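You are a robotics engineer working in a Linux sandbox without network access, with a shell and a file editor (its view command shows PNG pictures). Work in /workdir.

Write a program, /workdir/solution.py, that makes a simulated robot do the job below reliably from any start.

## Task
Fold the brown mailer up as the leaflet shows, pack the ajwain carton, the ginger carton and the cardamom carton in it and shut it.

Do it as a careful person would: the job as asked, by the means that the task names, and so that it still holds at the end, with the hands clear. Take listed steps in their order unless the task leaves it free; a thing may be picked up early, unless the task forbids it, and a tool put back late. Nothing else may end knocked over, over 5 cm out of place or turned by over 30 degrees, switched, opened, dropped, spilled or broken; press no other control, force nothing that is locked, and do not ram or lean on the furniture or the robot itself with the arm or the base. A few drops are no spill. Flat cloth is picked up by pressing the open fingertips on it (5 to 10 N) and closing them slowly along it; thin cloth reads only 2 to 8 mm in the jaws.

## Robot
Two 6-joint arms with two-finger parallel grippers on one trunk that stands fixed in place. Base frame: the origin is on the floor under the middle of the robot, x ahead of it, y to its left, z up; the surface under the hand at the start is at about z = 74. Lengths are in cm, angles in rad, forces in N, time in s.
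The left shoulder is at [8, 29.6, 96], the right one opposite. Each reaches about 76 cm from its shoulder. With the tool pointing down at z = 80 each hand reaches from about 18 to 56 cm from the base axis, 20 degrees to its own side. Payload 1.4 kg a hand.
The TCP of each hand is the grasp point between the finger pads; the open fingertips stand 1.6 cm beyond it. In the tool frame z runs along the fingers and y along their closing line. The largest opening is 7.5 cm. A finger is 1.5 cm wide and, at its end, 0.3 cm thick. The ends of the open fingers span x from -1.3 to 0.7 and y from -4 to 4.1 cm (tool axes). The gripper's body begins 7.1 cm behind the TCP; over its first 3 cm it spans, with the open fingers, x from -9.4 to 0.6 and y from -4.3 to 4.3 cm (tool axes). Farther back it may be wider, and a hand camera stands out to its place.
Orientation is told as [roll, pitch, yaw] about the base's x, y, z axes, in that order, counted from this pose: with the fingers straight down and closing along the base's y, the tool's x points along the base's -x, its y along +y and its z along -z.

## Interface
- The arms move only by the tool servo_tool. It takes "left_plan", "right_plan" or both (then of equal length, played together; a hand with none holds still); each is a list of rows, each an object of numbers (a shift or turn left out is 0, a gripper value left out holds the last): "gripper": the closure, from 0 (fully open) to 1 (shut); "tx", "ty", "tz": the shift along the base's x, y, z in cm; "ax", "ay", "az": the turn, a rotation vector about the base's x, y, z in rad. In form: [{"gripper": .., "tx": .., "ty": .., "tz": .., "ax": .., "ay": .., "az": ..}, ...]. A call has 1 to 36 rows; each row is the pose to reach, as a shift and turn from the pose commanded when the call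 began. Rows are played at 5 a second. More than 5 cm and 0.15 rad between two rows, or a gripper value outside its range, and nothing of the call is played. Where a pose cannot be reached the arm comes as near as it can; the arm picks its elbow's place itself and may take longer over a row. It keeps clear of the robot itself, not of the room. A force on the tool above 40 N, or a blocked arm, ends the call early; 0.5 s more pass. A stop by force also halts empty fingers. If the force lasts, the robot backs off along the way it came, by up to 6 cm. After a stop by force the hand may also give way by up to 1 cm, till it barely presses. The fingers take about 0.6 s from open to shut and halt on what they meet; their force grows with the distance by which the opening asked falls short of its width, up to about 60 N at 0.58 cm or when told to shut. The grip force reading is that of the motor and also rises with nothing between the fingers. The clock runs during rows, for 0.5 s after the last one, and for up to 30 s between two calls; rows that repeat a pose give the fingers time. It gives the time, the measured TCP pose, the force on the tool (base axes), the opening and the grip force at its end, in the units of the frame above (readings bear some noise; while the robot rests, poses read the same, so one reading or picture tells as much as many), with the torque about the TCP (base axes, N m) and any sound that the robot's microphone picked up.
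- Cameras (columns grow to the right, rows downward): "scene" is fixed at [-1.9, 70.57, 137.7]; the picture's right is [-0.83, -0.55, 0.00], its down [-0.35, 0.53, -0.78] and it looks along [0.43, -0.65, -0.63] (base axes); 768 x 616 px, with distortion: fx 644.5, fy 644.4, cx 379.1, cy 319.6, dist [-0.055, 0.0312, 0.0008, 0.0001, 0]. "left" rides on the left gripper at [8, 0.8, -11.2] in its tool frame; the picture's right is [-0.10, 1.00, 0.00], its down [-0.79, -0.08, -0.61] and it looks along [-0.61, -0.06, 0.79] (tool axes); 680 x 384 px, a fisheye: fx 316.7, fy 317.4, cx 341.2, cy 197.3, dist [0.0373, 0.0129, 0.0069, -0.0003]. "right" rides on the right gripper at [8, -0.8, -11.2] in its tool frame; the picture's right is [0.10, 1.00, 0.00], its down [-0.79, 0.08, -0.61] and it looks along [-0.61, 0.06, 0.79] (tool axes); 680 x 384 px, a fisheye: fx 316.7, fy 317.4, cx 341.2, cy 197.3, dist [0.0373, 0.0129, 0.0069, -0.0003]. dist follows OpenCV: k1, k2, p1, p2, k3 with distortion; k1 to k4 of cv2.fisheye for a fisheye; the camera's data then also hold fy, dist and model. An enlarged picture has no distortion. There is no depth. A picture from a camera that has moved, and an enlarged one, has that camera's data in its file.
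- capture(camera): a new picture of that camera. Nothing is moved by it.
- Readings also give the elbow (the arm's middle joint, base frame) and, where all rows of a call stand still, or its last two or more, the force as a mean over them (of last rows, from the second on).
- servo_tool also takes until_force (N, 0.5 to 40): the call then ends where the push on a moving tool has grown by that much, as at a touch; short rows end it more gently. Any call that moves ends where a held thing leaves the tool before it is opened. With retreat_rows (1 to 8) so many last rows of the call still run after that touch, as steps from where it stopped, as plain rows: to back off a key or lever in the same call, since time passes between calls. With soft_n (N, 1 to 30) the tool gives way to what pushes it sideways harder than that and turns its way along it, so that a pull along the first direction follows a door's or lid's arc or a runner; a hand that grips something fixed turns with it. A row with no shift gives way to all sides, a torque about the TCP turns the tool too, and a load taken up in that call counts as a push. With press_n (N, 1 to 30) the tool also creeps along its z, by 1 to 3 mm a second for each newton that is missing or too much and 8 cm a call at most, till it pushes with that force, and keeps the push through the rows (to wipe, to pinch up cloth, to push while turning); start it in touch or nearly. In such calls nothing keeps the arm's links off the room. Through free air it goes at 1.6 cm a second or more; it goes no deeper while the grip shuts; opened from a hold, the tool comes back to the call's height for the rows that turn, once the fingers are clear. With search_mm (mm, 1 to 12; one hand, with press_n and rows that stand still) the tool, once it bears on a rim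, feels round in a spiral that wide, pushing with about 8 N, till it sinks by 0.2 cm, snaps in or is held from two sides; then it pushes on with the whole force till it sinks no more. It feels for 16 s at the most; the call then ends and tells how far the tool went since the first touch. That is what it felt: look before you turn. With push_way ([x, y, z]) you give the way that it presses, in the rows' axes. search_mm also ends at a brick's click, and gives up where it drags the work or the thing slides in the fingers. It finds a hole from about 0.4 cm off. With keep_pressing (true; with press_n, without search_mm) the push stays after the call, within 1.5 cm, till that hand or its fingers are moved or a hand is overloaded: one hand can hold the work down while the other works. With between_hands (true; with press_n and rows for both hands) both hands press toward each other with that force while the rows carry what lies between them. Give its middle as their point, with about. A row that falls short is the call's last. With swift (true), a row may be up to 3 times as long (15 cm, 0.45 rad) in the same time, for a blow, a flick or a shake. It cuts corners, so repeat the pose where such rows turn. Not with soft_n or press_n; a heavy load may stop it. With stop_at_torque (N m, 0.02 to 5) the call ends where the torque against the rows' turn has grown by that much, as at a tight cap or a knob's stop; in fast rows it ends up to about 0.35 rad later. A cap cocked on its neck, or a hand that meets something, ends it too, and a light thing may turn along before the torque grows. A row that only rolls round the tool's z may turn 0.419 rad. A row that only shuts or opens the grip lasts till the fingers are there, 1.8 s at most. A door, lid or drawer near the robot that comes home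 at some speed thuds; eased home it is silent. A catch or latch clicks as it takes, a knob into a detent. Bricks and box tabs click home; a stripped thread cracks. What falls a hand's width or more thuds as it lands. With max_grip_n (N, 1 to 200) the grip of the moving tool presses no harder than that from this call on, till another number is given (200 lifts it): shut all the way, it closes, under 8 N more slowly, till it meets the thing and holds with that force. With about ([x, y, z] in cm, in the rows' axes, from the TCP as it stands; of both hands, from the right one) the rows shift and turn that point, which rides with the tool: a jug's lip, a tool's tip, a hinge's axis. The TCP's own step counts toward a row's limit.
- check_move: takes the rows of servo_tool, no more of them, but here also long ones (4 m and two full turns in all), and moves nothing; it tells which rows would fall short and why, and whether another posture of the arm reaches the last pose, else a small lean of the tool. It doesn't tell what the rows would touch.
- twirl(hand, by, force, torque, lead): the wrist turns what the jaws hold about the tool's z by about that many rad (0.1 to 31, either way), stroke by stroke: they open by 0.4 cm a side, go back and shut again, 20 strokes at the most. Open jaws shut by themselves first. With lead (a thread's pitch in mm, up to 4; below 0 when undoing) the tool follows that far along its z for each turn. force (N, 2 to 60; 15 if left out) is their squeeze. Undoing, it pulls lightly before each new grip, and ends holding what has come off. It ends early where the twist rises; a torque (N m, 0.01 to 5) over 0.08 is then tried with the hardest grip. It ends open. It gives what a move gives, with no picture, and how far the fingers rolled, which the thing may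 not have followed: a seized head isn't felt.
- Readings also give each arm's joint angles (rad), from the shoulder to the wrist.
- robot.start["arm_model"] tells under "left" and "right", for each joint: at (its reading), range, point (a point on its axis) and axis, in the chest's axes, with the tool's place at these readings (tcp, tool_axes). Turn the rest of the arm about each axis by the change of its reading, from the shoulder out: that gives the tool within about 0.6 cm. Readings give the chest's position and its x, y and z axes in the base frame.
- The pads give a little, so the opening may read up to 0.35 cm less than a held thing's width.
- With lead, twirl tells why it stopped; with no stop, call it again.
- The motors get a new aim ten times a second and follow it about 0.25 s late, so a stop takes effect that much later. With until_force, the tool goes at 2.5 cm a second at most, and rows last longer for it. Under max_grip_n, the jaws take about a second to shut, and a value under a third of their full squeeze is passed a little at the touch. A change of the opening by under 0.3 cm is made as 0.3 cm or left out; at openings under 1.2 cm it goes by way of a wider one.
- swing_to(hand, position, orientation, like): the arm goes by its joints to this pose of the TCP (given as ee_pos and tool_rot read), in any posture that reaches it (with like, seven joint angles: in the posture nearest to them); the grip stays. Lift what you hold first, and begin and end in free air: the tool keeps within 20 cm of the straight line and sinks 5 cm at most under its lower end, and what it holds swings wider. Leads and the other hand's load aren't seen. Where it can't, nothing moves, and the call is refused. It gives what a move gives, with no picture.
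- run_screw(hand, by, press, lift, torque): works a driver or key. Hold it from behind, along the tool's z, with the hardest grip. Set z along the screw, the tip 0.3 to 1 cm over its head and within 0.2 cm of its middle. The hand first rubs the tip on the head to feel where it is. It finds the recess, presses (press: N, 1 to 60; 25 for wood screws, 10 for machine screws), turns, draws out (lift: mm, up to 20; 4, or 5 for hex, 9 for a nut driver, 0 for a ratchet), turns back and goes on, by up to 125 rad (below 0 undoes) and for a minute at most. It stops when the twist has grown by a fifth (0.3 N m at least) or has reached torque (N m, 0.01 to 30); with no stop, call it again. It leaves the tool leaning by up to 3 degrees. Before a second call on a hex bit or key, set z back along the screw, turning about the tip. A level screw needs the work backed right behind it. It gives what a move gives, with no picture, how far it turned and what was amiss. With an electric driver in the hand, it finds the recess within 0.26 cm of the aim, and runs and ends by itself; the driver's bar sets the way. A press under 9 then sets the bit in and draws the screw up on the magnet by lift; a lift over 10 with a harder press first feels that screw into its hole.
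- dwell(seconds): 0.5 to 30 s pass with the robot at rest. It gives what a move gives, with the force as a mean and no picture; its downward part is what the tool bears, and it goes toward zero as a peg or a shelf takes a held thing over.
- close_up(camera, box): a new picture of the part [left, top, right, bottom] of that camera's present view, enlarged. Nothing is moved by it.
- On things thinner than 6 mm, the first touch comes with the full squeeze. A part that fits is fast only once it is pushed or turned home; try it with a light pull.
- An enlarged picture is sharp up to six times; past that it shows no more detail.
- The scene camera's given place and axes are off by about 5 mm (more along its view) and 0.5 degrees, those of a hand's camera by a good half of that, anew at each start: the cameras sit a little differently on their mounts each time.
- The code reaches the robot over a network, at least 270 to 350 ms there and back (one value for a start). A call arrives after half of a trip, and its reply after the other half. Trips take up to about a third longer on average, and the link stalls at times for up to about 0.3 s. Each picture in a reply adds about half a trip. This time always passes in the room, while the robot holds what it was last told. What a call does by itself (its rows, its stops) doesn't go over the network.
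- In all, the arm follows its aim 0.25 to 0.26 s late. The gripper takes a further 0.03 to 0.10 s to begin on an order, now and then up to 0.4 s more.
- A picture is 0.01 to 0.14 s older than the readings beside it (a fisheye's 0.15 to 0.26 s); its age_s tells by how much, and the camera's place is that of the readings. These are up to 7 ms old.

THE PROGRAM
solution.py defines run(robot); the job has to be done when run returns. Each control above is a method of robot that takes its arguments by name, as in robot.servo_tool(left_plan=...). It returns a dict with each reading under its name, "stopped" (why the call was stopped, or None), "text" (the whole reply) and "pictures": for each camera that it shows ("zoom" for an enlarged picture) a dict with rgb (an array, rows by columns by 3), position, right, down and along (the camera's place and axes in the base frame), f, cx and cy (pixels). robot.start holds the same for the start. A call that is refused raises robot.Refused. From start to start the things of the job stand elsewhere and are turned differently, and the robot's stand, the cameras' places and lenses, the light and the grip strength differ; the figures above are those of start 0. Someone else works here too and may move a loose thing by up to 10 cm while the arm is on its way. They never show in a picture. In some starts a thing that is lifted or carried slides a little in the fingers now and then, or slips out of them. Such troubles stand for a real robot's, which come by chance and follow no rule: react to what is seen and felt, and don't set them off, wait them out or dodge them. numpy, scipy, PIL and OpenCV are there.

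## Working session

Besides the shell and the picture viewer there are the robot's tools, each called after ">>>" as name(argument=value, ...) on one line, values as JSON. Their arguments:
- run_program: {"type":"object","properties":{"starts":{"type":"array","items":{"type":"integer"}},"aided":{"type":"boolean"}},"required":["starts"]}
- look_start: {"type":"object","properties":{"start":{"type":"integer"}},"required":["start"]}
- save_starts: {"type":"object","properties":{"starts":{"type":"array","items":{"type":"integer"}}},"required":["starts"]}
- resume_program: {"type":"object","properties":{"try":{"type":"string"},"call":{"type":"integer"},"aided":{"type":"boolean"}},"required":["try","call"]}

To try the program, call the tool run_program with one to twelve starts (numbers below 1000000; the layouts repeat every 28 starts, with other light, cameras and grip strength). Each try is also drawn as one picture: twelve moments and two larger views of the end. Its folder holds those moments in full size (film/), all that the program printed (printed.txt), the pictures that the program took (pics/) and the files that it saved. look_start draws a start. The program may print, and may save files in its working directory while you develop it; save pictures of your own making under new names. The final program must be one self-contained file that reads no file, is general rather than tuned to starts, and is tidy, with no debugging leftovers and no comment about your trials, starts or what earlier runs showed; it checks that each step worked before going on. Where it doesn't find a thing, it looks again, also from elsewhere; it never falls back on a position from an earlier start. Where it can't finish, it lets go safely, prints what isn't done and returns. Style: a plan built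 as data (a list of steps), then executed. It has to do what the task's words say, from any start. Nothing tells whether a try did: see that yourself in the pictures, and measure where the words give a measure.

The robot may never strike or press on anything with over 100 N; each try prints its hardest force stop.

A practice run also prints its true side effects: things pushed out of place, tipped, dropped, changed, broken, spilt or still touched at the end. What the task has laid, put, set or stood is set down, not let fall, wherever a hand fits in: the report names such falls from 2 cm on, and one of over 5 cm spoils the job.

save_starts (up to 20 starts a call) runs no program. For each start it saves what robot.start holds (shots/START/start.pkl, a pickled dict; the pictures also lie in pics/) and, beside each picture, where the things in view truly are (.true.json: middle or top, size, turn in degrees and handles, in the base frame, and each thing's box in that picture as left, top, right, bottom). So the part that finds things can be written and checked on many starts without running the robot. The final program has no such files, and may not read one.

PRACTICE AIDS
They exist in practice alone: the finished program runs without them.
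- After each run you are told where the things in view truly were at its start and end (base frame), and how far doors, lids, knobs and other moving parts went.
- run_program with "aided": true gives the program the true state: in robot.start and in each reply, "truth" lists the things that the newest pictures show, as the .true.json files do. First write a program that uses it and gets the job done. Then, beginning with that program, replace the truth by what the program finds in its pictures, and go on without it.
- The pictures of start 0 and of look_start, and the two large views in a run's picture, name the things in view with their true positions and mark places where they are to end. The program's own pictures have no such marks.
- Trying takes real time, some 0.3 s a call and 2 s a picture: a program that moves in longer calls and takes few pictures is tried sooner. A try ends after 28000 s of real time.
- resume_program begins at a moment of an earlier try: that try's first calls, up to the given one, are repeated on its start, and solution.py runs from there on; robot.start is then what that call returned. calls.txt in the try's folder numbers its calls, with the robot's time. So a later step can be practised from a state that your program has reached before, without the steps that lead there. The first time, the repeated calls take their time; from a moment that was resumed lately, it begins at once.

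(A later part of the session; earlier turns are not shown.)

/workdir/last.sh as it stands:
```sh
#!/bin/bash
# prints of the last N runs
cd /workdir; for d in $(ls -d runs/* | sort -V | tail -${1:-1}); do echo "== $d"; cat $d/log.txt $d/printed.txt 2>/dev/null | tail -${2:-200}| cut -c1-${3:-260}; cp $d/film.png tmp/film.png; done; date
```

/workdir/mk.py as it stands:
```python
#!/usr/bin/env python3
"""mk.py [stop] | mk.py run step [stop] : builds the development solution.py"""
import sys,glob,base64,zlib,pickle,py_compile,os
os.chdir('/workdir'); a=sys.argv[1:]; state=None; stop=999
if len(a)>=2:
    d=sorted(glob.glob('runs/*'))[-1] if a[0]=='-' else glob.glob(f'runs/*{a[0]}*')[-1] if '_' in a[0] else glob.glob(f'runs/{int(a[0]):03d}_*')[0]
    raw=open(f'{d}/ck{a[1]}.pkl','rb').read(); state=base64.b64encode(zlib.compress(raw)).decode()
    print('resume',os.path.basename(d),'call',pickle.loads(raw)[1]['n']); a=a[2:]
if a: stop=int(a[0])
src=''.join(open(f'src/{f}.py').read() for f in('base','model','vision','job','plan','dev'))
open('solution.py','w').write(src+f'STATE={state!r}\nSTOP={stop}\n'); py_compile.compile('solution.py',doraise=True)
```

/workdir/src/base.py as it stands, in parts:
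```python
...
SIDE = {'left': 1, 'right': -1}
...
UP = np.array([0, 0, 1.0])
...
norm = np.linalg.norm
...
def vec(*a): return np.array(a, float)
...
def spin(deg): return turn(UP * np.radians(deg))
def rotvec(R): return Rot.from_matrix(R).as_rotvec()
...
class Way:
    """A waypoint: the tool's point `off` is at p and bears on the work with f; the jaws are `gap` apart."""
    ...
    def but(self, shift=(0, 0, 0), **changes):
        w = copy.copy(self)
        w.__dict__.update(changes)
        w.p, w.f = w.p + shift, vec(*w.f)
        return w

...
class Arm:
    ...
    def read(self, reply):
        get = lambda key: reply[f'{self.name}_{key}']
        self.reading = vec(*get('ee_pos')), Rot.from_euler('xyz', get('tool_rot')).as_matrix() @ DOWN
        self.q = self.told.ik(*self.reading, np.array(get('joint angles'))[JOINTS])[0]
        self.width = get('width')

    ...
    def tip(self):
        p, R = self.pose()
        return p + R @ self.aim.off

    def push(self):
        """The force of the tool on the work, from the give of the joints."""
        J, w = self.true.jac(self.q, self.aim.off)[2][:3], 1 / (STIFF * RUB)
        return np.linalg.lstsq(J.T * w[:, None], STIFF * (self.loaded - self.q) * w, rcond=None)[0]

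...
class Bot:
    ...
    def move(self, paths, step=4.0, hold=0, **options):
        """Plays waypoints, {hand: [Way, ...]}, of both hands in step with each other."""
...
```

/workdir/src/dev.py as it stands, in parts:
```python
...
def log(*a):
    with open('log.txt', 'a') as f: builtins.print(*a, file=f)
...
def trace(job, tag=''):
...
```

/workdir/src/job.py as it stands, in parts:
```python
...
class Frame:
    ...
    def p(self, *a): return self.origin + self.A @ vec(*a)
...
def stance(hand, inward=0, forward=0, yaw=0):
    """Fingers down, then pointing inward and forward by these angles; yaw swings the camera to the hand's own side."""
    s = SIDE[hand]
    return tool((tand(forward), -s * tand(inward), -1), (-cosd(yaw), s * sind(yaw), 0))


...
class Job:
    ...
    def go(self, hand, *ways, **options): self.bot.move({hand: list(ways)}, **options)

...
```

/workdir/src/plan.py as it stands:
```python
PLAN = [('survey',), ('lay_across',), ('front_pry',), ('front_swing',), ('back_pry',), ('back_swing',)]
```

```bash
cd /workdir && cat src/vision.py src/job.py src/plan.py src/dev.py
```

```text
# ---- Seeing ----
class View:
    """A picture with its camera's pose: `at` is its place, the rows of `axes` are right, down and along."""
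    def __init__(self, picture, arm=None):
        self.lens = {k: picture.get(k) for k in ('f', 'fy', 'cx', 'cy', 'dist', 'model')}
        self.rgb = np.asarray(picture['rgb'])
        self.at, self.axes = vec(*picture['position']), np.array([picture[k] for k in ('right', 'down', 'along')], float)
        if arm:
            p, R = arm.reading
            self.hand, self.q, self.seat = arm.name, arm.q, ((self.at - p) @ R, self.axes @ R)
            self.at, self.axes = self.placed(arm.pose(), arm.mount)

    def placed(self, pose, mount):
        p, R = pose
        return p + R @ (self.seat[0] + mount[:3]), self.seat[1] @ (R @ turn(mount[3:])).T

    def moved(self, x):
        v = copy.copy(self)
        v.at, v.axes = self.at + x[:3], self.axes @ turn(x[3:]).T
        return v

    def pixel(self, P):
        x, y, z = np.moveaxis((P - self.at) @ self.axes.T, -1, 0)
        c = self.lens
        if c['model'] == 'fisheye':
            r = np.hypot(x, y) + 1e-9
            t = np.arctan2(r, z)
            g = t * np.polyval([*c['dist'][3::-1], 1], t * t) / r
        else:
            z = np.maximum(z, 0.8 * np.hypot(x, y) + 1e-9)
            g = np.polyval([c['dist'][1], c['dist'][0], 1], (x * x + y * y) / z ** 2) / z
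        return np.stack([x * g * c['f'] + c['cx'], y * g * (c['fy'] or c['f']) + c['cy']], -1)

    def colour(self, pixels):
        xy = np.atleast_3d(pixels).astype('f4') if pixels.ndim == 3 else pixels[None].astype('f4')
        out = cv2.remap(self.rgb, xy[..., 0], xy[..., 1], cv2.INTER_LINEAR).astype('f4')
        return out.reshape(pixels.shape[:-1] + (3,))


def chroma(rgb):
    """Red over blue, and green over the two, in logarithms."""
    r, g, b = np.moveaxis(np.log(rgb + 4.0), -1, 0)
    return r - b, g - (r + b) / 2


def is_card(rgb):
    warm, green = chroma(rgb)
    return (warm > 0.27) & (warm < 1.0) & (green > -0.02) & (green < 0.2)


def is_table(rgb):
    warm, green = chroma(rgb)
    return (warm < -0.12) & (warm > -0.75) & (np.abs(green) < 0.12)


CELL = 0.5
GRID = np.stack(np.meshgrid(np.arange(0, 105, CELL), np.arange(-72, 72, CELL), [TABLE], indexing='ij'), -1)[:, :, 0]


def spot_blank(views):
    """The best match of the flat blank's shape with the table as seen from above: a Box, and its score."""
    seen = 0
    for v in views:
        rgb = v.colour(v.pixel(GRID))
        seen = seen + (is_card(rgb) * 1.0 - is_table(rgb)).astype('f4')
    seen, best, half = np.clip(seen, -1, 1), (-np.inf, None), 72
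    for yaw in range(0, 360, 4):
        shape = np.zeros((2 * half + 1,) * 2, 'u1')
        for *_, outline in PANELS.values():
            cv2.fillPoly(shape, [np.rint((np.array(outline) @ spin(yaw)[:2, :2].T)[:, ::-1] / CELL + half).astype('i4')], 1)
        kernel = 2.0 * shape - cv2.dilate(shape, np.ones((15, 15)))
        score = cv2.filter2D(seen, -1, kernel.astype('f4'), borderType=cv2.BORDER_CONSTANT)[:140] / np.abs(kernel).sum()
        i = np.unravel_index(score.argmax(), score.shape)
        if score[i] > best[0]: best = score[i], Box(*GRID[i][:2], wrap(yaw))
    return best[::-1]


class Outline:
    """The edges of the mailer that a view shows: points on its panels, and their normals in the picture."""
    def __init__(self, view, box):
        T = box.panels()
        R, t = T[0][RIM.panel], T[1][RIM.panel]
        to_world = lambda local: np.einsum('nij,nj->ni', R, local) + t
        eye = np.einsum('nji,nj->ni', R, view.at - t) - RIM.point
        local = RIM.point + np.outer(((eye * RIM.normal).sum(1) > 0) != (eye[:, 2] > 0), UP * CARD)
        P = to_world(local)
        at = view.pixel(P)
        along = view.pixel(to_world(local + np.cross(UP, RIM.normal) * 0.1)) - at
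        normal = along[:, ::-1] * (1, -1) / (norm(along, axis=1)[:, None] + 1e-9)
        middle = RIM.point + UP * CARD / 2 - RIM.normal * 0.15
        sign = np.sign(((at - view.pixel(to_world(middle))) * normal).sum(1))[:, None]
        out = np.cross(P - view.at, np.einsum('nij,nj->ni', R, np.cross(UP, RIM.normal)))
        out *= (np.sign((out * (P - to_world(middle))).sum(1)) / (norm(out, axis=1) + 1e-9))[:, None]
        gap = box.depth(view.at, P + out * 0.5) - norm(P - view.at, axis=1)
        shown = box.depth(view.at, P, RIM.panel) > norm(P - view.at, axis=1) - 0.1
        keep = shown & (gap > 2.0) & (at > 4).all(1) & (at < vec(*view.rgb.shape[1::-1]) - 5).all(1)
        self.view, self.panel, self.local = view, RIM.panel[keep], local[keep]
        self.at, self.normal, self.free = at[keep], (normal * sign)[keep], np.isinf(gap[keep])

    def search(self, reach):
        """Looks along each normal for the step from card to table."""
        if not len(self.at):
            self.found, self.target = np.zeros(0, bool), self.at
            return
        t = np.arange(-reach - 3, reach + 3.01, 0.5)
        rgb = self.view.colour(self.at[:, None] + self.normal[:, None] * t[:, None])
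        warm, t = rgb[..., 0] - rgb[..., 2], t[6:-6]
        step = np.maximum(warm[:, 5:-7] - warm[:, 7:-5], 0) * is_card(rgb[:, :-12]) * is_table(rgb[:, 12:])
        liked = step * np.exp(-(t / reach) ** 2) * self.free[:, None]
        step = step * (np.abs(t - t[liked.argmax(1), None]) <= 1.5) + 1e-9
        self.found = liked.max(1) > 2
        self.target = self.at + self.normal * ((step @ t) / step.sum(1))[:, None]

    def misses(self, T, shift):
        i = self.found
        P = np.einsum('nij,nj->ni', T[0][self.panel[i]], self.local[i]) + T[1][self.panel[i]]
        return ((self.view_0.moved(shift).pixel(P) - self.target[i]) * self.normal[i]).sum(1)


def fit(views, box, loose, play=(0.15, 0.005), reaches=(12, 8, 5, 3)):
    """Fits the box's values named in loose, {name: how far it may be off}, to the edges in the views.
    Each camera may give by play (cm, rad). Returns the box, the cameras' shifts, the edges and the solution."""
    names, n = list(loose), len(loose)
    scale = np.r_[list(loose.values()), np.tile(np.repeat(play, 3), len(views))]
    x = np.zeros(len(scale))
    split = lambda x: (box.changed(dict(zip(names, x[:n] * scale[:n]))), (x * scale)[n:].reshape(-1, 6))
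    for reach in reaches:
        now, shifts = split(x)
        edges = [Outline(v.moved(s), now) for v, s in zip(views, shifts)]
        for e, v in zip(edges, views):
            e.view_0 = v
            e.search(reach)

        def misses(x):
            now, shifts = split(x)
            T = now.panels()
            m = np.concatenate([e.misses(T, s) for e, s in zip(edges, shifts)])
            soft = 0.3 + reach / 6
            return np.r_[np.sign(m) * np.sqrt(np.log1p((m / soft) ** 2)), x]
        solution = least_squares(misses, x, max_nfev=8, diff_step=None)
        x = solution.x
    return *split(x), edges, solution


# ---- The job ----
class Frame:
    """Axes to work in; they may be a mirror image, so that one motion serves both sides."""
    def __init__(self, origin, *axes):
        self.origin, self.A = origin, np.column_stack(axes)

    def p(self, *a): return self.origin + self.A @ vec(*a)
    def d(self, *a): return self.A @ vec(*a)
    def of(self, p): return (p - self.origin) @ self.A
    def tool(self, z, x): return tool(self.d(*z), self.d(*x))

    def way(self, p, R, gap=None, f=(0, 0, 0), off=TIP): return Way(self.p(*p), R, gap, self.d(*f), off)


def crease(box, name, toward=(-1, 0, 0)):
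    """The frame of a crease: out along the unfolded panel, along the crease, and the way the panel folds."""
    parent, at, way, _ = PANELS[name]
    R = box.panels()[0][NAMES.index(parent)]
    out = R @ vec(*way, 0)
    along = np.cross(R[:, 2], out)
    return Frame(box.point(parent, *at), out, along * np.sign(along @ toward), R[:, 2])


def stance(hand, inward=0, forward=0, yaw=0):
    """Fingers down, then pointing inward and forward by these angles; yaw swings the camera to the hand's own side."""
    s = SIDE[hand]
    return tool((tand(forward), -s * tand(inward), -1), (-cosd(yaw), s * sind(yaw), 0))


def pad(R, side, gap, x=0.0):
    """The end of the pad that lies toward side, in the tool frame."""
    return TIP + (x, np.sign(R[:, 1] @ side) * gap / 2, 0)


# Tool poses for the survey: ahead of and beside the blank, height, and the stance.
SURVEY = [(-4, 24, 22, 0, 0, 0), (-4, 14, 20, 10, 0, 70), (4, 20, 13, 0, -10, 100), (0, 0, 12, 25, -8, 85),
          (6, 16, 10, 35, 0, 25), (-7, 14, 9, 50, 20, 10), (-6, 3, 14, 0, 15, 0), (-2, 8, 16, 15, 20, -30)]


class Job:
    def __init__(self, robot):
        self.bot = Bot(robot)
        self.arm = self.bot.arm
        self.box = None

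    # -- moving about --
    def go(self, hand, *ways, **options): self.bot.move({hand: list(ways)}, **options)

    def rest(self, hand): return Way((34, 36 * SIDE[hand], TABLE + 22), stance(hand, yaw=30), GAPE)

    def park(self, *hands): self.bot.move({h: [self.rest(h)] for h in hands})

    def settle(self, hand, way, within=0.15, rounds=3):
        """Brings the tool to the waypoint, making up for what the readings say it falls short."""
        arm, extra = self.arm[hand], np.zeros(3)
        for _ in range(rounds):
            miss = way.p - arm.tip()
            if norm(miss) < within: break
            extra += 0.8 * miss
            self.go(hand, way.but(extra), hold=1)

    # -- finding the blank, and each arm's true kinematics --
    def survey(self):
        start = self.bot.robot.start['pictures']
        first = [View(start['scene'])] + [View(start[h], self.arm[h]) for h in HANDS]
        box, score = spot_blank(first)
        if score < 0.5: raise Trouble('the blank is not in view')
        box = fit(first[:1], box, dict(x=3, y=3, yaw=6), reaches=(24, 12, 6, 3))[0]
        middle, views = box.point('base', 0, 4), []
        for hand in HANDS:
            s, arm = SIDE[hand], self.arm[hand]
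            self.park(*HANDS)
            for ahead, beside, height, *angles in SURVEY:
                p = np.clip(middle[0] + ahead, 32, 48), s * np.clip(s * middle[1] + beside, -2, 32), TABLE + height
                way = Way(p, stance(hand, *angles), GAPE)
                if arm.reaches(way):
                    self.go(hand, way, hold=1)
                    views.append(self.bot.photo(hand))
        self.park(*HANDS)
        self.box = self.calibrate(views, box)
        self.views = views

    def calibrate(self, views, box):
        seen = []
        for v in views:
            _, (shift,), (edges,), solution = fit([v], box, {}, play=(2.0, 0.08), reaches=(40, 30, 20, 12, 8, 4, 3))
            scale = np.repeat((2.0, 0.08), 3)
            spread = np.linalg.inv(solution.jac.T @ solution.jac) * np.outer(scale, scale) + np.diag(np.repeat((0.08, 0.003), 3) ** 2)
            share = edges.found.sum() / max(1, len(edges.found))
            log('view', v.hand, edges.found.sum(), round(share, 2), np.round(shift[:3], 1), np.round(np.degrees(shift[3:]), 1))
            if edges.found.sum() > 60: seen.append((v, v.moved(shift), np.linalg.cholesky(np.linalg.inv(spread)).T))
        prior = np.r_[.02, .02, .02, .06, .03, .04, 1.2, .5, .3, .006, .015, .005, .3, .3, .3, .005, .005, .005]
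        scale = np.r_[1.0, 1.0, 0.8, prior, prior]

        def misses(y):
            x = y * scale
            Q, out = spin(x[2]), []
            part = dict(zip(HANDS, x[3:].reshape(2, -1)))
            chain = {h: self.arm[h].told.adjusted(part[h]) for h in HANDS}
            for v, fitted, weight in seen:
                at, axes = v.placed(chain[v.hand].fk(v.q), part[v.hand][12:])
                at = Q.T @ (at - box.origin - (*x[:2], 0)) + box.origin
                m = weight @ np.r_[at - fitted.at, rotvec((axes @ Q).T @ fitted.axes)]
                out.append(m / (1 + (m @ m) / 30) ** 0.25)
            return np.r_[np.concatenate(out), y]
        solution = least_squares(misses, np.zeros(len(scale)), max_nfev=30)
        x = solution.x * scale
        log('calib', np.round(norm(solution.fun[:-len(scale)].reshape(-1, 6), axis=1), 1))
        for h, part in zip(HANDS, x[3:].reshape(2, -1)):
            arm = self.arm[h]
            arm.true, arm.mount = arm.told.adjusted(part), part[12:]
            p, R = arm.true.fk(arm.goal)
            arm.aim = Way(p + R @ TIP, R, arm.aim.gap)
            log(h, np.round(np.degrees(part[:6]), 1), np.round(part[6:9], 1), np.round(part[12:15], 2))
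        return box.changed(dict(x=x[0], y=x[1], yaw=x[2]))

    # -- sliding the flat blank --
    def slide(self, x, y, yaw):
        """Two fingertips press on the blank and take its middle toward this place, and turn it toward this yaw."""
        start = self.box.point('base', 0, 3, CARD)
        by = np.clip(wrap(yaw - self.box['yaw']), -75, 75)
        end = vec(x, y, TABLE + CARD) + spin(yaw) @ vec(0, 3, 0)
        paths = {}
        for h in HANDS:
            R = stance(h, 18, 0, 55)
            P = np.array([start + (end - start) * t + spin(by * (t - 0.5)) @ vec(0, 10 * SIDE[h], 0) for t in np.linspace(0, 1, 9)])
            heading = np.gradient(P, axis=0)
            drag = 2.5 * heading / (norm(heading, axis=1)[:, None] + 0.05) - 7 * UP
            paths[h] = [Way(p, R, 0, f) for p, f in zip(P, drag)]
        self.bot.move({h: [p[0].but(UP * z, f=(0, 0, 0)) for z in (12, 2)] for h, p in paths.items()})
        self.bot.move({h: [p[0].but(f=(0, 0, 0)), p[0].but(f=-7 * UP)] + p for h, p in paths.items()}, step=1.2, hold=1)
        self.bot.move({h: [p[-1].but(UP * z, f=(0, 0, 0), p=self.arm[h].tip()) for z in (1, 12)] for h, p in paths.items()})
        self.box = self.box.changed(dict(yaw=by))
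        self.box = self.box.changed(dict(zip('xy', (end - self.box.point('base', 0, 3))[:2])))

    def place(self, x, y, yaw):
        for _ in range(5):
            if norm(self.box.origin[:2] - (x, y)) < 2 and abs(wrap(self.box['yaw'] - yaw)) < 5: return
            self.slide(x, y, yaw)
            self.look()
        raise Trouble('the blank does not slide to its place')

    # -- folding --
    def hold(self, hand, p, R, via=()):
        """Shut fingers press the base down at p."""
        way = Way(p, R, 0)
        self.go(hand, *via, way.but(UP * 13), way.but(UP * 2))
        self.go(hand, way, way.but(f=-24 * UP), step=1.0)

    def unhold(self, hand, height=13):
        aim = self.arm[hand].aim
        self.go(hand, aim.but(f=(0, 0, 0)), aim.but(UP * 1.5, f=(0, 0, 0)), aim.but(UP * height, f=(0, 0, 0)))

    def brace(self, hand, force):
        """The holding hand's waypoint that also meets this push of the other hand."""
        aim = self.arm[hand].aim
        return aim.but(f=(*(-0.5 * force[:2]), aim.f[2]))

    def pry(self, hand, F, length, along, push, lift, angle):
        """A pad's corner pushes on the flat panel's edge and takes it up by friction."""
        arm, R = self.arm[hand], F.tool((-tand(10), -tand(8), -1), (-sind(20), cosd(20), 0))
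        off = pad(R, F.d(1, 0, 0), GAPE, 0.7)
        way = lambda r, z, f=(0, 0, 0): F.way((r, along, z), R, GAPE, f, off)
        self.go(hand, way(length + 1.5, 10), way(length + 1.3, 2))
        self.go(hand, way(length + 1.3, 0), way(length + 1.3, -0.15, (0, 0, -3)), step=1.0)
        z = F.of(arm.tip())[2]
        self.go(hand, way(length - 0.6, z, (-3, 0, -3)), step=0.5)
        r, _, z = F.of(arm.tip())
        log('edge', round(r - length, 2), round(z + 0.15, 2))
        path = [way(r, z, (-push, 0, -2))]
        for a in np.arange(3, angle + 1, 3):
            side = lift * min(1, a / 16) + 0.5
            path.append(way(r - length * (1 - cosd(a)), z + length * sind(a),
                            (-push * cosd(a) - side * sind(a), 0, side * cosd(a) - push * sind(a))))
        for part in np.array_split(np.array(path), 4):
            self.bot.move({hand: list(part), OTHER[hand]: [self.brace(OTHER[hand], w.f) for w in part]}, step=0.8)
            trace(self, 'pry')
        loose = path[-1].but(p=arm.tip(), f=(0, 0, 0))
        self.bot.move({hand: [loose, loose.but(F.d(4 * cosd(angle - 20), 0, 1 + 2 * sind(angle - 20)))],
                       OTHER[hand]: [self.brace(OTHER[hand], np.zeros(3))]}, step=1.5)

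    def swing(self, hand, F, radius, along, start, end, R, force, gap=0, off=TIP):
        """A fingertip behind the panel takes it round its crease, from one angle to another."""
        arm = self.arm[hand]

        def way(a, load=force):
            behind = 0.45
            return F.way((radius * cosd(a) + behind * sind(a), along, radius * sind(a) - behind * cosd(a)), R(a), gap,
                         (-load * sind(a), 0, load * cosd(a)), off)

        def reached():
            x, _, z = F.of(arm.tip())
            return atand(z, x) + atand(0.45, radius)
        angles = np.linspace(start, end - 4, 2 + int(abs(end - start) / 8))
        path = [way(a, force * min(1, (a - start) / 25)) for a in angles]
        for part in np.array_split(np.array(path), 3):
            self.bot.move({hand: list(part), OTHER[hand]: [self.brace(OTHER[hand], w.f) for w in part]}, step=1.2)
            trace(self, f'swing {reached():.0f}')
        load = force
        for _ in range(4):
            short = end - reached()
            if short < 1: break
            load += 0.5 * np.radians(short - 4 * (load == force)) * radius + 1e-3
            self.go(hand, way(end, load), step=0.6)
            trace(self, f'swing {reached():.0f}')
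        back = way(end - 28, 0).but(R=R(end))
        self.bot.move({hand: [back], OTHER[hand]: [self.brace(OTHER[hand], np.zeros(3))]}, step=1.5)
        trace(self, 'let')

    def hands(self):
        """The hand on the front wall's side, and the hand on the lid's."""
        return HANDS if cosd(self.box['yaw']) < 0 else HANDS[::-1]

    def lay_across(self):
        self.place(41, 4, -160) if abs(wrap(self.box['yaw'] + 160)) < abs(wrap(self.box['yaw'] + 20)) else self.place(41, -4, -20)

    def front_pry(self):
        hand, holder = self.hands()
        F = crease(self.box, 'front')
        self.hold(holder, F.p(-7.5, 3, CARD / 2), F.tool((tand(25), 0, -1), (0, 1, 0)))
        self.pry(hand, F, 7.25, 3, 9, 4, 42)

    def front_swing(self):
        hand, holder = self.hands()
        F = crease(self.box, 'front')
        R = F.tool((-1, -0.2, -0.9), (0, 1, 0))
        self.go(hand, F.way((11, 3, 4), R, 0), F.way((9, 3, 0.9), R), F.way((5.6, 3, 0.9), R))
        self.swing(hand, F, 5.5, 3, 12, 100, lambda a: R, 4)
        self.go(hand, F.way((10, 3, 14), R))
        self.unhold(holder)
        self.look()

    def back_pry(self):
        holder, hand = self.hands()
        F = crease(self.box, 'back')
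        self.park(hand)
        self.hold(holder, F.p(-5, 0, CARD / 2), F.tool((tand(17), 0, -1), (0, 1, 0)))
        self.pry(hand, F, 24.85, 0, 3.5, 1, 42)

    def back_swing(self):
        holder, hand = self.hands()
        F = crease(self.box, 'back')
        self.go(hand, F.way((28, 0, 8), F.tool((-1, -0.2, -0.8), (0, 1, 0)), 0))


PLAN = [('survey',), ('lay_across',), ('front_pry',), ('front_swing',), ('back_pry',), ('back_swing',)]


import builtins, pickle, base64, zlib, traceback, time
np.set_printoptions(precision=2, suppress=True, linewidth=200)
SHORT={'front wall':('F','front'),'back wall':('B','back'),'lid':('Lid','lid'),'tuck flap':('Tk','tuck')}
for _s in HANDS:
    for _n,_k,_m in (('front ear','fe','front ear'),('back ear','be','back ear'),('outer wall','o','outer'),('wall top','t','top'),('inner wall','i','inner'),('lid wing','w','wing')): SHORT[f'{_s} {_n}']=(_s[0]+_k,f'{_s} {_m}')
def log(*a):
    with open('log.txt', 'a') as f: builtins.print(*a, file=f)
class Proxy:
    def __init__(s, r, st): s.r, s.st, s.start, s.Refused = r, st, r.start, r.Refused; s.see(r.start)
    def see(s, rep):
        for t in rep.get('truth', []): s.st['T'][t['name']] = t
        if 'time' in rep: s.st['t'] = rep['time']
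        for k in rep:
            if 'sound' in k or 'hear' in k or 'micro' in k: log('   SOUND', k, rep[k])
    def __getattr__(s, n):
        def call(**k):
            s.st['n'] += 1; rep = getattr(s.r, n)(**k); s.see(rep); return rep
        return call
ST = dict(n=0, T={}, ang={}, fix=None, t=0, pos=None)
def true_box(job):
    T = ST['T']; m = T.get('brown mailer')
    if not m: return None
    b = Box(*m['centre'][:2], m['yaw'])
    for n, (_, k) in SHORT.items(): b[k] = T.get('brown mailer ' + n, {}).get('now', 0)
    if ST['fix'] is None: ST['fix'] = (b.origin, job.box.origin, job.box['yaw'] - b['yaw'])
    o0, o1, dy = ST['fix']; b['x'], b['y'], _ = o1 + spin(dy) @ (b.origin - o0); b['yaw'] += dy
    return b
def trace(job, tag=''):
    o = f'  {tag}'; f = lambda a, n=1: ','.join(f'{x:.{n}f}' for x in a).replace('-0.0', '0')
    b = true_box(job) if job.box else None
    if b:
        R = spin(job.box['yaw']); d = (b.origin - job.box.origin) @ R; dy = wrap(b['yaw'] - job.box['yaw']); m = ST['T']['brown mailer']
        pos = f" M{f(d[:2])} y{dy:.0f}" + (f" tilt{m['tilt']}" if m['tilt'] else '')
        if pos != ST['pos']: o += pos; ST['pos'] = pos
        for s, k in SHORT.values():
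            if abs(b[k] - ST['ang'].get(s, 0)) > .9: o += f' {s}={b[k]:.0f}'; ST['ang'][s] = b[k]
    if job.box:
        R = spin(job.box['yaw'])
        for h, a in job.arm.items():
            key = tuple(np.round(a.tip() * 2))
            if key == ST.get(h): continue
            ST[h] = key; o += f" |{h[0]} {f((a.tip()-job.box.origin)@R)} e{f((a.tip()-a.aim.p)@R)} P{f(a.push()@R,0)}"
            if abs(a.width - a.aim.gap) > .15: o += f' w{a.width}'
    log(o)
def cheat(job, *a, **k):
    job.box = true_box(job); log('  look', {k: round(float(job.box[k]), 1) for k in ('x', 'y', 'yaw')})
if not hasattr(Job, 'look'): Job.look = cheat
def snap(job, P=None, rad=18):
    v = View(ST['scene']); P = job.box.origin + UP * 7 if P is None else P; u = v.pixel(P); s = rad * v.lens['f'] / norm(P - v.at)
    job.bot.robot.close_up(camera='scene', box=[int(x) for x in (max(0, u[0] - s), max(0, u[1] - s * .8), min(768, u[0] + s), min(616, u[1] + s * .8))])
def run(robot):
    first = 0
    if STATE:
        job, st, first = pickle.loads(zlib.decompress(base64.b64decode(STATE)))
        ST.update(st); j = Job.__new__(Job); j.__dict__ = job['job']; job_bot = Bot.__new__(Bot); job_bot.reply = job['reply']
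        job_bot.arm = j.arm = {h: revive(a) for h, a in job['arm'].items()}; job_bot.robot = Proxy(robot, ST); j.bot = job_bot
        j.__dict__.update({k: revive(v) for k, v in j.__dict__.items() if k not in ('bot', 'arm')}); job = j
    else:
        ST['scene'] = dict(robot.start['pictures']['scene'], rgb=np.zeros((2, 2, 3), 'u1')); job = Job(Proxy(robot, ST))
    for i, (name, *args) in enumerate(PLAN):
        if i < first: continue
        if i >= STOP: break
        state = dict(job={k: freeze(v) for k, v in job.__dict__.items() if k not in ('bot', 'arm', 'views')}, reply={k: v for k, v in job.bot.reply.items() if k != 'pictures'}, arm={h: freeze(a) for h, a in job.arm.items()})
        pickle.dump((state, ST, i), open(f'ck{i}.pkl', 'wb'))
        log(f"[{i}] {name} {args or ''} call {ST['n']} t={ST['t']:.0f}")
        try: getattr(job, name)(*args)
        except Exception as e:
            log('FAIL', repr(e) if isinstance(e, Trouble) else traceback.format_exc()[-900:]); trace(job, 'fail'); snap(job); return
        trace(job, 'end')
    snap(job)
def freeze(o):
    if type(o).__name__ == 'Box': return ('@', 'Box', dict(o))
    if type(o).__name__ in ('Arm', 'Chain', 'Way', 'Frame'): return ('@', type(o).__name__, {k: freeze(v) for k, v in o.__dict__.items()})
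    if type(o) is dict: return {k: freeze(v) for k, v in o.items()}
    return o
def revive(o):
    if type(o) is tuple and len(o) == 3 and type(o[0]) is str and o[0] == '@':
        c = globals()[o[1]]
        if c is Box: b = Box(); b.update(o[2]); return b
        x = c.__new__(c); x.__dict__ = {k: revive(v) for k, v in o[2].items()}; return x
    if type(o) is dict: return {k: revive(v) for k, v in o.items()}
    return o
```

View /workdir/start0/pics/000_scene.png

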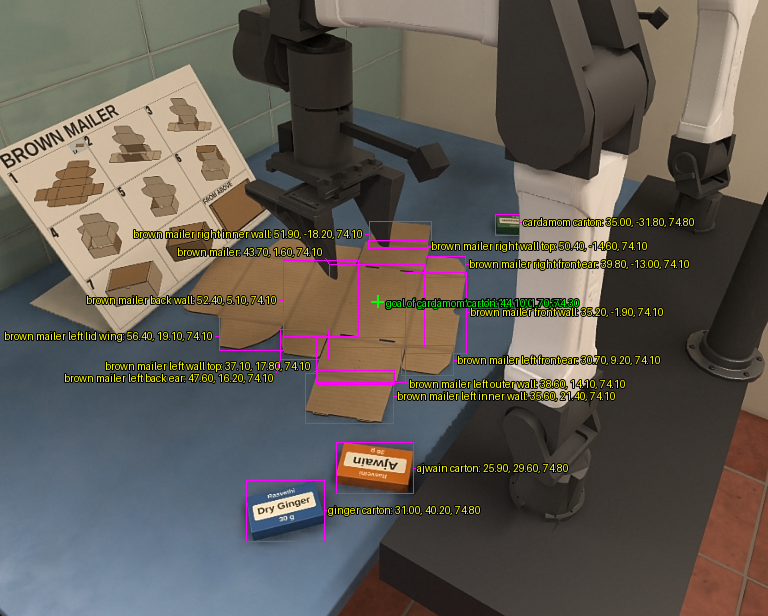

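```bash
cd /workdir && ./last.sh 1 60; ls tmp pics shots | head -120; cat tmp/mz.py; cat tmp/t1.py
```

```text
== runs/024_start23
[0] survey  call 0 t=0
view left 202 0.83 [-0.9 -0.3  0.1] [2.2 0.3 3.4]
view left 151 0.92 [-1.2 -0.2 -0.1] [3.9 2.2 3.3]
view left 168 0.81 [-0.4 -0.6  0.3] [2.4 2.8 2.8]
view left 183 0.71 [-0.1 -0.6  0.2] [1.5 3.8 3. ]
view left 157 0.77 [-0.2 -0.6 -0.3] [ 2.  -0.5  3.6]
view left 153 0.95 [-0.2 -0.1 -0.5] [1.1 1.  3.1]
view right 202 0.81 [-0.7 -1.1 -0.1] [1.9 0.3 2.8]
view right 184 0.8 [-0.2 -1.  -0.3] [1.3 0.5 2.9]
view right 182 0.66 [-0.2 -0.7 -0.6] [2.3 0.7 2.5]
view right 148 0.95 [-0.1 -0.5 -0.1] [ 0.6 -0.3  2.7]
view right 169 0.84 [-0.5 -0.8 -0.2] [ 1.7 -1.7  2.4]
view right 164 0.62 [-0.6 -0.7 -0.4] [ 1.  -2.7  2.4]
view right 185 0.84 [-0.6 -0.9  0.1] [-0.4  1.3  3.1]
view right 161 0.95 [-1.  -1.2 -0. ] [ 0.1 -0.1  3.6]
calib [2.8 5.5 1.1 1.2 2.  3.7 1.9 2.9 2.4 3.4 1.1 2.3 2.1 1.9]
left [ 0.4  0.8 -1.   1.7  2.   3.7] [-0.2  0.2  0. ] [-0.25  0.22  0.16]
right [-0.4  0.6  0.3  0.5 -1.7 -3.5] [-0.1 -0.3 -0.2] [0.09 0.17 0.03]
  end M0.0,0.0 y0 |l -43.5,-3.0,22.3 e0.1,0.0,0.0 P-0,-0,-1 |r 28.1,-14.3,21.7 e0.0,0.0,-0.2 P-0,0,1
[1] lay_across  call 31 t=48
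FAIL Trouble('the left hand cannot reach [51.  3. 86.]')
  fail
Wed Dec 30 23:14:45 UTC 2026
pics:

shots:
0
1
10
11
12
13
14
15
16
17
18
19
2
20
21
22
23
24
25
26
27
3
4
5
6
7
8
9

tmp:
a.jpg
cal1.py
cal2.py
col.py
film.png
fitk.py
fr.py
g.py
geo.py
m0.jpg
m1.jpg
mont.py
mz.py
o2.py
ortho.png
ortho.py
ov.py
t1.py
import cv2,glob,numpy as np,sys,os
# montage: run pattern cols width [indices]
runs=sorted(glob.glob('runs/*'),key=lambda s:int(s.split('/')[1].split('_')[0]))
d=runs[int(sys.argv[1])] if sys.argv[1][0]=='-' else glob.glob(f'runs/{sys.argv[1]}_*')[0]
f=sorted(sum([glob.glob(f'{d}/pics/*{p}*.png') for p in sys.argv[2].split(',')],[]),key=lambda s:int(os.path.basename(s).split('_')[0])); n=int(sys.argv[3]); w=int(sys.argv[4])
if len(sys.argv)>5: f=eval('f['+sys.argv[5]+']') if ':' in sys.argv[5] else [f[int(i)] for i in sys.argv[5].split(',')]
ims=[]; h=max(int(w*cv2.imread(x).shape[0]/cv2.imread(x).shape[1]) for x in f)
for x in f:
    im=cv2.imread(x); im=cv2.resize(im,(w,int(w*im.shape[0]/im.shape[1])),interpolation=cv2.INTER_AREA); im=(255*(im/255.)**0.75).astype('u1')
    im=np.vstack([im,np.zeros((h-im.shape[0],w,3),'u1')]); cv2.putText(im,os.path.basename(x)[:-4],(3,15),0,0.5,(0,255,255),1); ims.append(im)
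while len(ims)%n: ims.append(ims[0]*0)
cv2.imwrite('tmp/a.jpg',np.vstack([np.hstack(ims[i:i+n]) for i in range(0,len(ims),n)]))
import pickle,json,glob,time
for f in('base','model','vision'): exec(open(f'src/{f}.py').read())
np.set_printoptions(precision=2,suppress=True,linewidth=170)
def things(s):
    T={}
    for f in glob.glob(f'shots/{s}/pics/*.true.json'):
        for t in json.load(open(f))['things']: T[t['name']]=t
    return T
if __name__=='__main__':
  for s in range(28):
    st=pickle.load(open(f'shots/{s}/start.pkl','rb')); m=things(s)['brown mailer']; t0=time.time()
    V=[View(st['pictures'][k]) for k in('scene','left','right')]; o=f'{s}'
    for vs in(V[:1],V[1:2],V[2:],V):
        b,sc=spot_blank(vs); o+=f" | {b['x']-m['centre'][0]:5.1f} {b['y']-m['centre'][1]:5.1f} {wrap(b['yaw']-m['yaw']):4.0f} {sc:.2f}"
    b,sh,E,sol=fit(V[:1],b,dict(x=3,y=3,yaw=6),reaches=(24,12,6,3)); o+=f" | fit {b['x']-m['centre'][0]:5.1f} {b['y']-m['centre'][1]:5.1f} {wrap(b['yaw']-m['yaw']):4.0f} {E[0].found.sum()}"
    print(o,round(time.time()-t0,1))
  print(st['arm_model']['left']['range'])
```

```bash
cd /workdir && python3 - <<'E'
import re
s=open('src/job.py').read()
s=s.replace("""            R = stance(h, 18, 0, 55)
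            P = np.array([start + (end - start) * t + spin(by * (t - 0.5)) @ vec(0, 10 * SIDE[h], 0) for t in np.linspace(0, 1, 9)])
""","""            P = np.array([start + (end - start) * t + spin(by * (t - 0.5)) @ vec(0, 10 * SIDE[h], 0) for t in np.linspace(0, 1, 9)])
            R = stance(h, 18, np.interp(P[:, 0].max(), (38, 58), (0, 28)), 55)
""")
s=s.replace("for z in (12, 2)] for h, p in paths.items()})","for z in (9, 2)] for h, p in paths.items()})").replace("for z in (1, 12)] for h","for z in (1, 9)] for h")
open('src/job.py','w').write(s)
E
./mk.py 24 1
```

```text
resume 024_start23 call 31
```

>>> resume_program(try="024_start23", call=31, aided=true)

```text
start 23: the program ran to its end; ended at 87 s after 16 calls; force stops 0; side effects: none; picture: runs/025_start23/film.png
truly, at the start (base frame, cm): brown mailer middle [43.7, -6.1, 74.1], turned -81.0 degrees; ajwain carton middle [53.4, 18.2, 74.8], turned 136.0 degrees; brown mailer inside top [44.1, -6.0, 74.3], turned -81.0 degrees; ginger carton middle [44.7, 37.7, 74.8], turned 56.0 degrees; cardamom carton middle [42.5, -41.9, 74.8], turned -119.0 degrees; brown mailer left front ear middle [32.7, 4.3, 74.1], turned to -0.0 degrees (shut 90.0, open 0.0); brown mailer left inner wall middle [40.3, 15.1, 74.1], turned to 0.0 degrees (shut 90.0, open 0.0); brown mailer left wall top middle [40.9, 11.2, 74.1], turned to 0.0 degrees (shut 90.0, open 0.0); brown mailer left outer wall middle [41.6, 7.3, 74.1], turned to -0.0 degrees (shut 90.0, open 0.0); brown mailer front wall middle [34.6, -7.6, 74.1], turned to 0.0 degrees (shut 90.0, open 0.0); brown mailer right front ear middle [36.6, -19.4, 74.1], turned to -0.0 degrees (shut 90.0, open 0.0); brown mailer right outer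 wall middle [45.9, -19.4, 74.1], turned to -0.0 degrees (shut 90.0, open 0.0); brown mailer left back ear middle [50.8, 7.3, 74.1], turned to 0.0 degrees (shut 90.0, open 0.0); brown mailer right wall top middle [46.6, -23.3, 74.1], turned to 0.0 degrees (shut 90.0, open 0.0); brown mailer right inner wall middle [47.2, -27.2, 74.1], turned to 0.0 degrees (shut 90.0, open 0.0); brown mailer back wall middle [52.9, -4.6, 74.1], turned to -0.0 degrees (shut 90.0, open 0.0)
truly, at the end (base frame, cm): brown mailer middle [40.8, -3.6, 74.2], turned -33.0 degrees; ajwain carton middle [45.7, 27.3, 74.8], turned 92.0 degrees; brown mailer inside top [41.0, -3.3, 74.3], turned -33.0 degrees; ginger carton middle [44.7, 37.7, 74.8], turned 56.0 degrees; cardamom carton middle [42.5, -41.9, 74.8], turned -119.0 degrees; brown mailer front wall middle [35.8, -11.4, 74.1], turned to 0.0 degrees (shut 90.0, open 0.0); brown mailer back wall middle [45.9, 4.2, 74.2], turned to -0.0 degrees (shut 90.0, open 0.0); brown mailer lid middle [50.9, 11.9, 74.1], turned to 0.0 degrees (shut 90.0, open 0.0); brown mailer right front ear middle [45.9, -17.8, 74.2], turned to 0.0 degrees (shut 90.0, open 0.0); brown mailer left back ear middle [35.8, 10.6, 74.2], turned to 0.1 degrees (shut 90.0, open 0.0); brown mailer left lid wing middle [41.3, 18.0, 74.2], turned to 0.3 degrees (shut 90.0, open 0.0); brown mailer right outer wall middle [52.1, -11.0, 74.2], turned to 0.0 degrees (shut 90.0, open 0.0); brown mailer right wall top middle [55.5, -13.1, 74.2], turned to -0.0 degrees (shut 90.0, open 0.0); brown mailer left outer wall middle [29.5, 3.8, 74.2], turned to 0.0 degrees (shut 90.0, open 0.0); brown mailer tuck flap middle [55.7, 19.2, 74.2], turned to 0.0 degrees (shut 90.0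, open 0.0); brown mailer left front ear middle [25.8, -4.7, 74.2], turned to 0.0 degrees (shut 90.0, open 0.0)
truly, parts that move: brown mailer left front ear turns from 90 (shut) to 0 (open) degrees: -0 at the start, -0 to -0 on the way, 0 at the end; brown mailer left inner wall turns from 90 (shut) to 0 (open) degrees: 0 at the start, 0 to 0 on the way, 0 at the end; brown mailer left wall top turns from 90 (shut) to 0 (open) degrees: 0 at the start, 0 to 0 on the way, 0 at the end; brown mailer left outer wall turns from 90 (shut) to 0 (open) degrees: -0 at the start, -0 to -0 on the way, 0 at the end; brown mailer front wall turns from 90 (shut) to 0 (open) degrees: 0 at the start, 0 to 0 on the way, 0 at the end; brown mailer right front ear turns from 90 (shut) to 0 (open) degrees: -0 at the start, -0 to -0 on the way, 0 at the end; brown mailer right outer wall turns from 90 (shut) to 0 (open) degrees: -0 at the start, -0 to -0 on the way, 0 at the end; brown mailer left back ear turns from 90 (shut) to 0 (open) degrees: 0 at the start, 0 to 0.1 on the way, 0.1 at the end
```

```bash
cd /workdir && ./last.sh 1 80
```

```text
== runs/025_start23
[1] lay_across  call 31 t=48
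  look {'x': 40.6, 'y': -3.1, 'yaw': -40.7}
  look {'x': 40.6, 'y': -3.4, 'yaw': -34.7}
  look {'x': 40.5, 'y': -3.5, 'yaw': -33.7}
  look {'x': 40.4, 'y': -3.6, 'yaw': -33.7}
  look {'x': 40.4, 'y': -3.6, 'yaw': -32.7}
FAIL Trouble('the blank does not slide to its place')
  fail |l -3.8,12.0,9.7 e0,0.2,-0.2 P-0,-0,1 |r 4.4,-5.9,9.7 e0.1,0.2,0 P0,1,-1
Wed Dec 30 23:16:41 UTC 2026
```

```bash
cd /workdir && python3 - <<'E'
s=open('src/job.py').read()
s=s.replace("""        self.bot.move({h: [p[0].but(f=(0, 0, 0)), p[0].but(f=-7 * UP)] + p for h, p in paths.items()}, step=1.2, hold=1)
""","""        self.bot.move({h: [p[0].but(f=(0, 0, 0)), p[0].but(f=-7 * UP)] for h, p in paths.items()}, step=1.2)
        trace(self, 'down')
        for part in (slice(0, 3), slice(3, 6), slice(6, 9)):
            self.bot.move({h: p[part] for h, p in paths.items()}, step=1.2, hold=1)
            trace(self, 'slid')
        for _ in range(3):
            self.bot.move({h: [p[-1].but(f=self.arm[h].aim.f + 1.2 * (p[-1].p - self.arm[h].tip()) * (1, 1, 0))] for h, p in paths.items()}, hold=1)
            trace(self, 'more')
""")
open('src/job.py','w').write(s)
E
./mk.py 24 1
```

```text
resume 024_start23 call 31
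```

>>> resume_program(try="024_start23", call=31, aided=true)

```text
start 23: the program ran to its end; ended at 64 s after 9 calls; force stops 0; side effects: mailer is still touched; mailer left side is still touched; picture: runs/026_start23/film.png
truly, at the start (base frame, cm): brown mailer middle [43.7, -6.1, 74.1], turned -81.0 degrees; ajwain carton middle [53.4, 18.2, 74.8], turned 136.0 degrees; brown mailer inside top [44.1, -6.0, 74.3], turned -81.0 degrees; ginger carton middle [44.7, 37.7, 74.8], turned 56.0 degrees; cardamom carton middle [42.5, -41.9, 74.8], turned -119.0 degrees; brown mailer left front ear middle [32.7, 4.3, 74.1], turned to -0.0 degrees (shut 90.0, open 0.0); brown mailer left inner wall middle [40.3, 15.1, 74.1], turned to 0.0 degrees (shut 90.0, open 0.0); brown mailer left wall top middle [40.9, 11.2, 74.1], turned to 0.0 degrees (shut 90.0, open 0.0); brown mailer left outer wall middle [41.6, 7.3, 74.1], turned to -0.0 degrees (shut 90.0, open 0.0); brown mailer front wall middle [34.6, -7.6, 74.1], turned to 0.0 degrees (shut 90.0, open 0.0); brown mailer right front ear middle [36.6, -19.4, 74.1], turned to -0.0 degrees (shut 90.0, open 0.0); brown mailer right outer wall middle [45.9, -19.4, 74.1], turned to -0.0 degrees (shut 90.0, open 0.0); brown mailer left back ear middle [50.8, 7.3, 74.1], turned to 0.0 degrees (shut 90.0, open 0.0); brown mailer right wall top middle [46.6, -23.3, 74.1], turned to 0.0 degrees (shut 90.0, open 0.0); brown mailer right inner wall middle [47.2, -27.2, 74.1], turned to 0.0 degrees (shut 90.0, open 0.0); brown mailer back wall middle [52.9, -4.6, 74.1], turned to -0.0 degrees (shut 90.0, open 0.0)
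truly, at the end (base frame, cm): brown mailer middle [42.6, -3.3, 74.1], turned -44.0 degrees; ajwain carton middle [46.3, 26.6, 74.8], turned 99.0 degrees; brown mailer inside top [42.8, -3.0, 74.3], turned -44.0 degrees; ginger carton middle [44.7, 37.7, 74.8], turned 56.0 degrees; cardamom carton middle [42.5, -41.9, 74.8], turned -119.0 degrees; brown mailer left back ear middle [40.2, 11.6, 74.2], turned to 0.0 degrees (shut 90.0, open 0.0); brown mailer left outer wall middle [32.8, 6.0, 74.1], turned to -0.0 degrees (shut 90.0, open 0.0); brown mailer right outer wall middle [52.3, -12.7, 74.1], turned to -0.0 degrees (shut 90.0, open 0.0); brown mailer left wall top middle [29.9, 8.8, 74.2], turned to 0.1 degrees (shut 90.0, open 0.0); brown mailer right front ear middle [44.9, -18.3, 74.2], turned to 0.0 degrees (shut 90.0, open 0.0); brown mailer right wall top middle [55.2, -15.4, 74.1], turned to -0.0 degrees (shut 90.0, open 0.0); brown mailer left inner wall middle [27.1, 11.5, 74.2], turned to 0.0 degrees (shut 90.0, open 0.0); brown mailer front wall middle [36.1, -10.0, 74.2], turned to 0.0 degrees (shut 90.0, open 0.0); brown mailer right back ear middle [57.6, -5.0, 74.2], turned to 0.0 degrees (shut 90.0, open 0.0); brown mailer back wall middle [49.0, 3.4, 74.2], turned to 0.0 degrees (shut 90.0, open 0.0); brown mailer right inner wall middle [58.0, -18.1, 74.2], turned to 0.0 degrees (shut 90.0, open 0.0)
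truly, parts that move: brown mailer left front ear turns from 90 (shut) to 0 (open) degrees: -0 at the start, -0 to -0 on the way, -0 at the end; brown mailer left inner wall turns from 90 (shut) to 0 (open) degrees: 0 at the start, 0 to 0 on the way, 0 at the end; brown mailer left wall top turns from 90 (shut) to 0 (open) degrees: 0 at the start, 0 to 0.1 on the way, 0.1 at the end; brown mailer left outer wall turns from 90 (shut) to 0 (open) degrees: -0 at the start, -0 to -0 on the way, -0 at the end; brown mailer front wall turns from 90 (shut) to 0 (open) degrees: 0 at the start, 0 to 0 on the way, 0 at the end; brown mailer right front ear turns from 90 (shut) to 0 (open) degrees: -0 at the start, -0 to -0 on the way, 0 at the end; brown mailer right outer wall turns from 90 (shut) to 0 (open) degrees: -0 at the start, -0 to -0 on the way, -0 at the end; brown mailer left back ear turns from 90 (shut) to 0 (open) degrees: 0 at the start, 0 to 0 on the way, 0 at the end
```

```bash
cd /workdir && ./last.sh 1 80
```

```text
== runs/026_start23
[1] lay_across  call 31 t=48
  down |l -7.5,9.7,1.1 e0.2,0.3,0.8 P0,0,-8 |r 7.6,-3.0,0.9 e-0.1,0.4,0.6 P-0,0,-9
  slid M-0.5,-0.4 y7 |l -8.9,8.0,1.4 e1.5,1.7,1.1 P-4,-5,-5 |r 7.6,-2.8,0.7 e-0.2,-0.8,0.4 P-1,4,-11
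  slid M-1.4,-0.8 y19 |l -11.8,2.9,1.2 e1.4,1.8,0.9 P-3,-5,-4 |r 6.8,-0.7,0.8 e0,-1.3,0.5 P-2,5,-12
  slid M-2.5,-1.0 y33 |l -13.5,-2.2,1.1 e1.0,1.9,0.8 P-1,-5,-5 |r 5.1,1.7,0.9 e0.9,-1.5,0.6 P-4,5,-13
  more M-3.0,-0.7 y37 |l -13.5,-2.7,1.2 e0.9,1.4,0.9 P-2,-6,-8 |r 3.8,3.5,0.9 e-0.4,0.3,0.6 P-3,4,-8
  more M-3.0,-0.8 y37
FAIL Trouble('a move ended early: stopped in row 2 (left hand): the arm was blocked (hand on something outside); the commanded pose is now the measured one')
  fail M-2.9,-0.6 y37 |l -14.0,-3.1,0.7 e0.0,0.0,0.0 P0,0,0 |r 3.8,3.5,0.7 e0.0,0.0,0.0 P0,0,0
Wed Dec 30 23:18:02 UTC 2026
```

```bash
cd /workdir && ls runs/026_start23; tail -5 runs/026_start23/calls.txt | cut -c1-700; grep -l -i "blocked" runs/*/calls.txt runs/*/log.txt runs/*/printed.txt; grep -h -i "blocked" runs/*/calls.txt runs/*/log.txt runs/*/printed.txt | cut -c1-250
```

```text
calls.txt
ck1.pkl
film
film.png
log.txt
pics
printed.txt
solution.py
36 59.1 s servo_tool
37 60.3 s servo_tool
38 61.5 s servo_tool
39 63.2 s servo_tool
40 63.6 s close_up
runs/026_start23/log.txt
FAIL Trouble('a move ended early: stopped in row 2 (left hand): the arm was blocked (hand on something outside); the commanded pose is now the measured one')
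```

```bash
cd /workdir && sed -i "s/'plan','dev'))/'plan','exp','dev'))/" mk.py && cat > src/exp.py <<'E'

def probe_block(self):
    for hand, p, R, d in (('left', (40, 20, 74), stance('left', 0, 0, 55), (1, 0, 0)), ('left', (40, 20, 74), stance('left', 0, 0, 55), (0, -1, 0)), ('left', (40, 20, 74), stance('left', 30, 0, 0), (0, 0, -2)), ('left', (40, 20, 74), stance('left', 60, 0, 0), (0, 0, -1))):
        a = self.arm[hand]; w = Way(p, R, 0); f0 = vec(0, 0, -20 if d[2] == 0 else 0)
        self.go(hand, w.but(UP * 6), w, w.but(f=f0))
        for k in range(2, 22, 2):
            try: self.go(hand, w.but(f=f0 + k * vec(*d)), hold=2); ok = True
            except Trouble as e: log(e); ok = False
            if ok: s = a.sent; q = a.loaded
            log(k, 'cmd-read', s[0] - a.reading[0], round(norm(s[0] - a.reading[0]), 1), round(norm(rotvec(s[1] @ a.reading[1].T)), 3), 'dq', q - a.q, 'P', a.push(), self.bot.reply['left_contact_force'], 'tip', a.tip())
            if not ok: break
        self.go(hand, w.but(UP * 6))
Job.probe_block = probe_block
PLAN[1:] = [('probe_block',)]
E
./mk.py 24 1
```

```text
resume 024_start23 call 31
```

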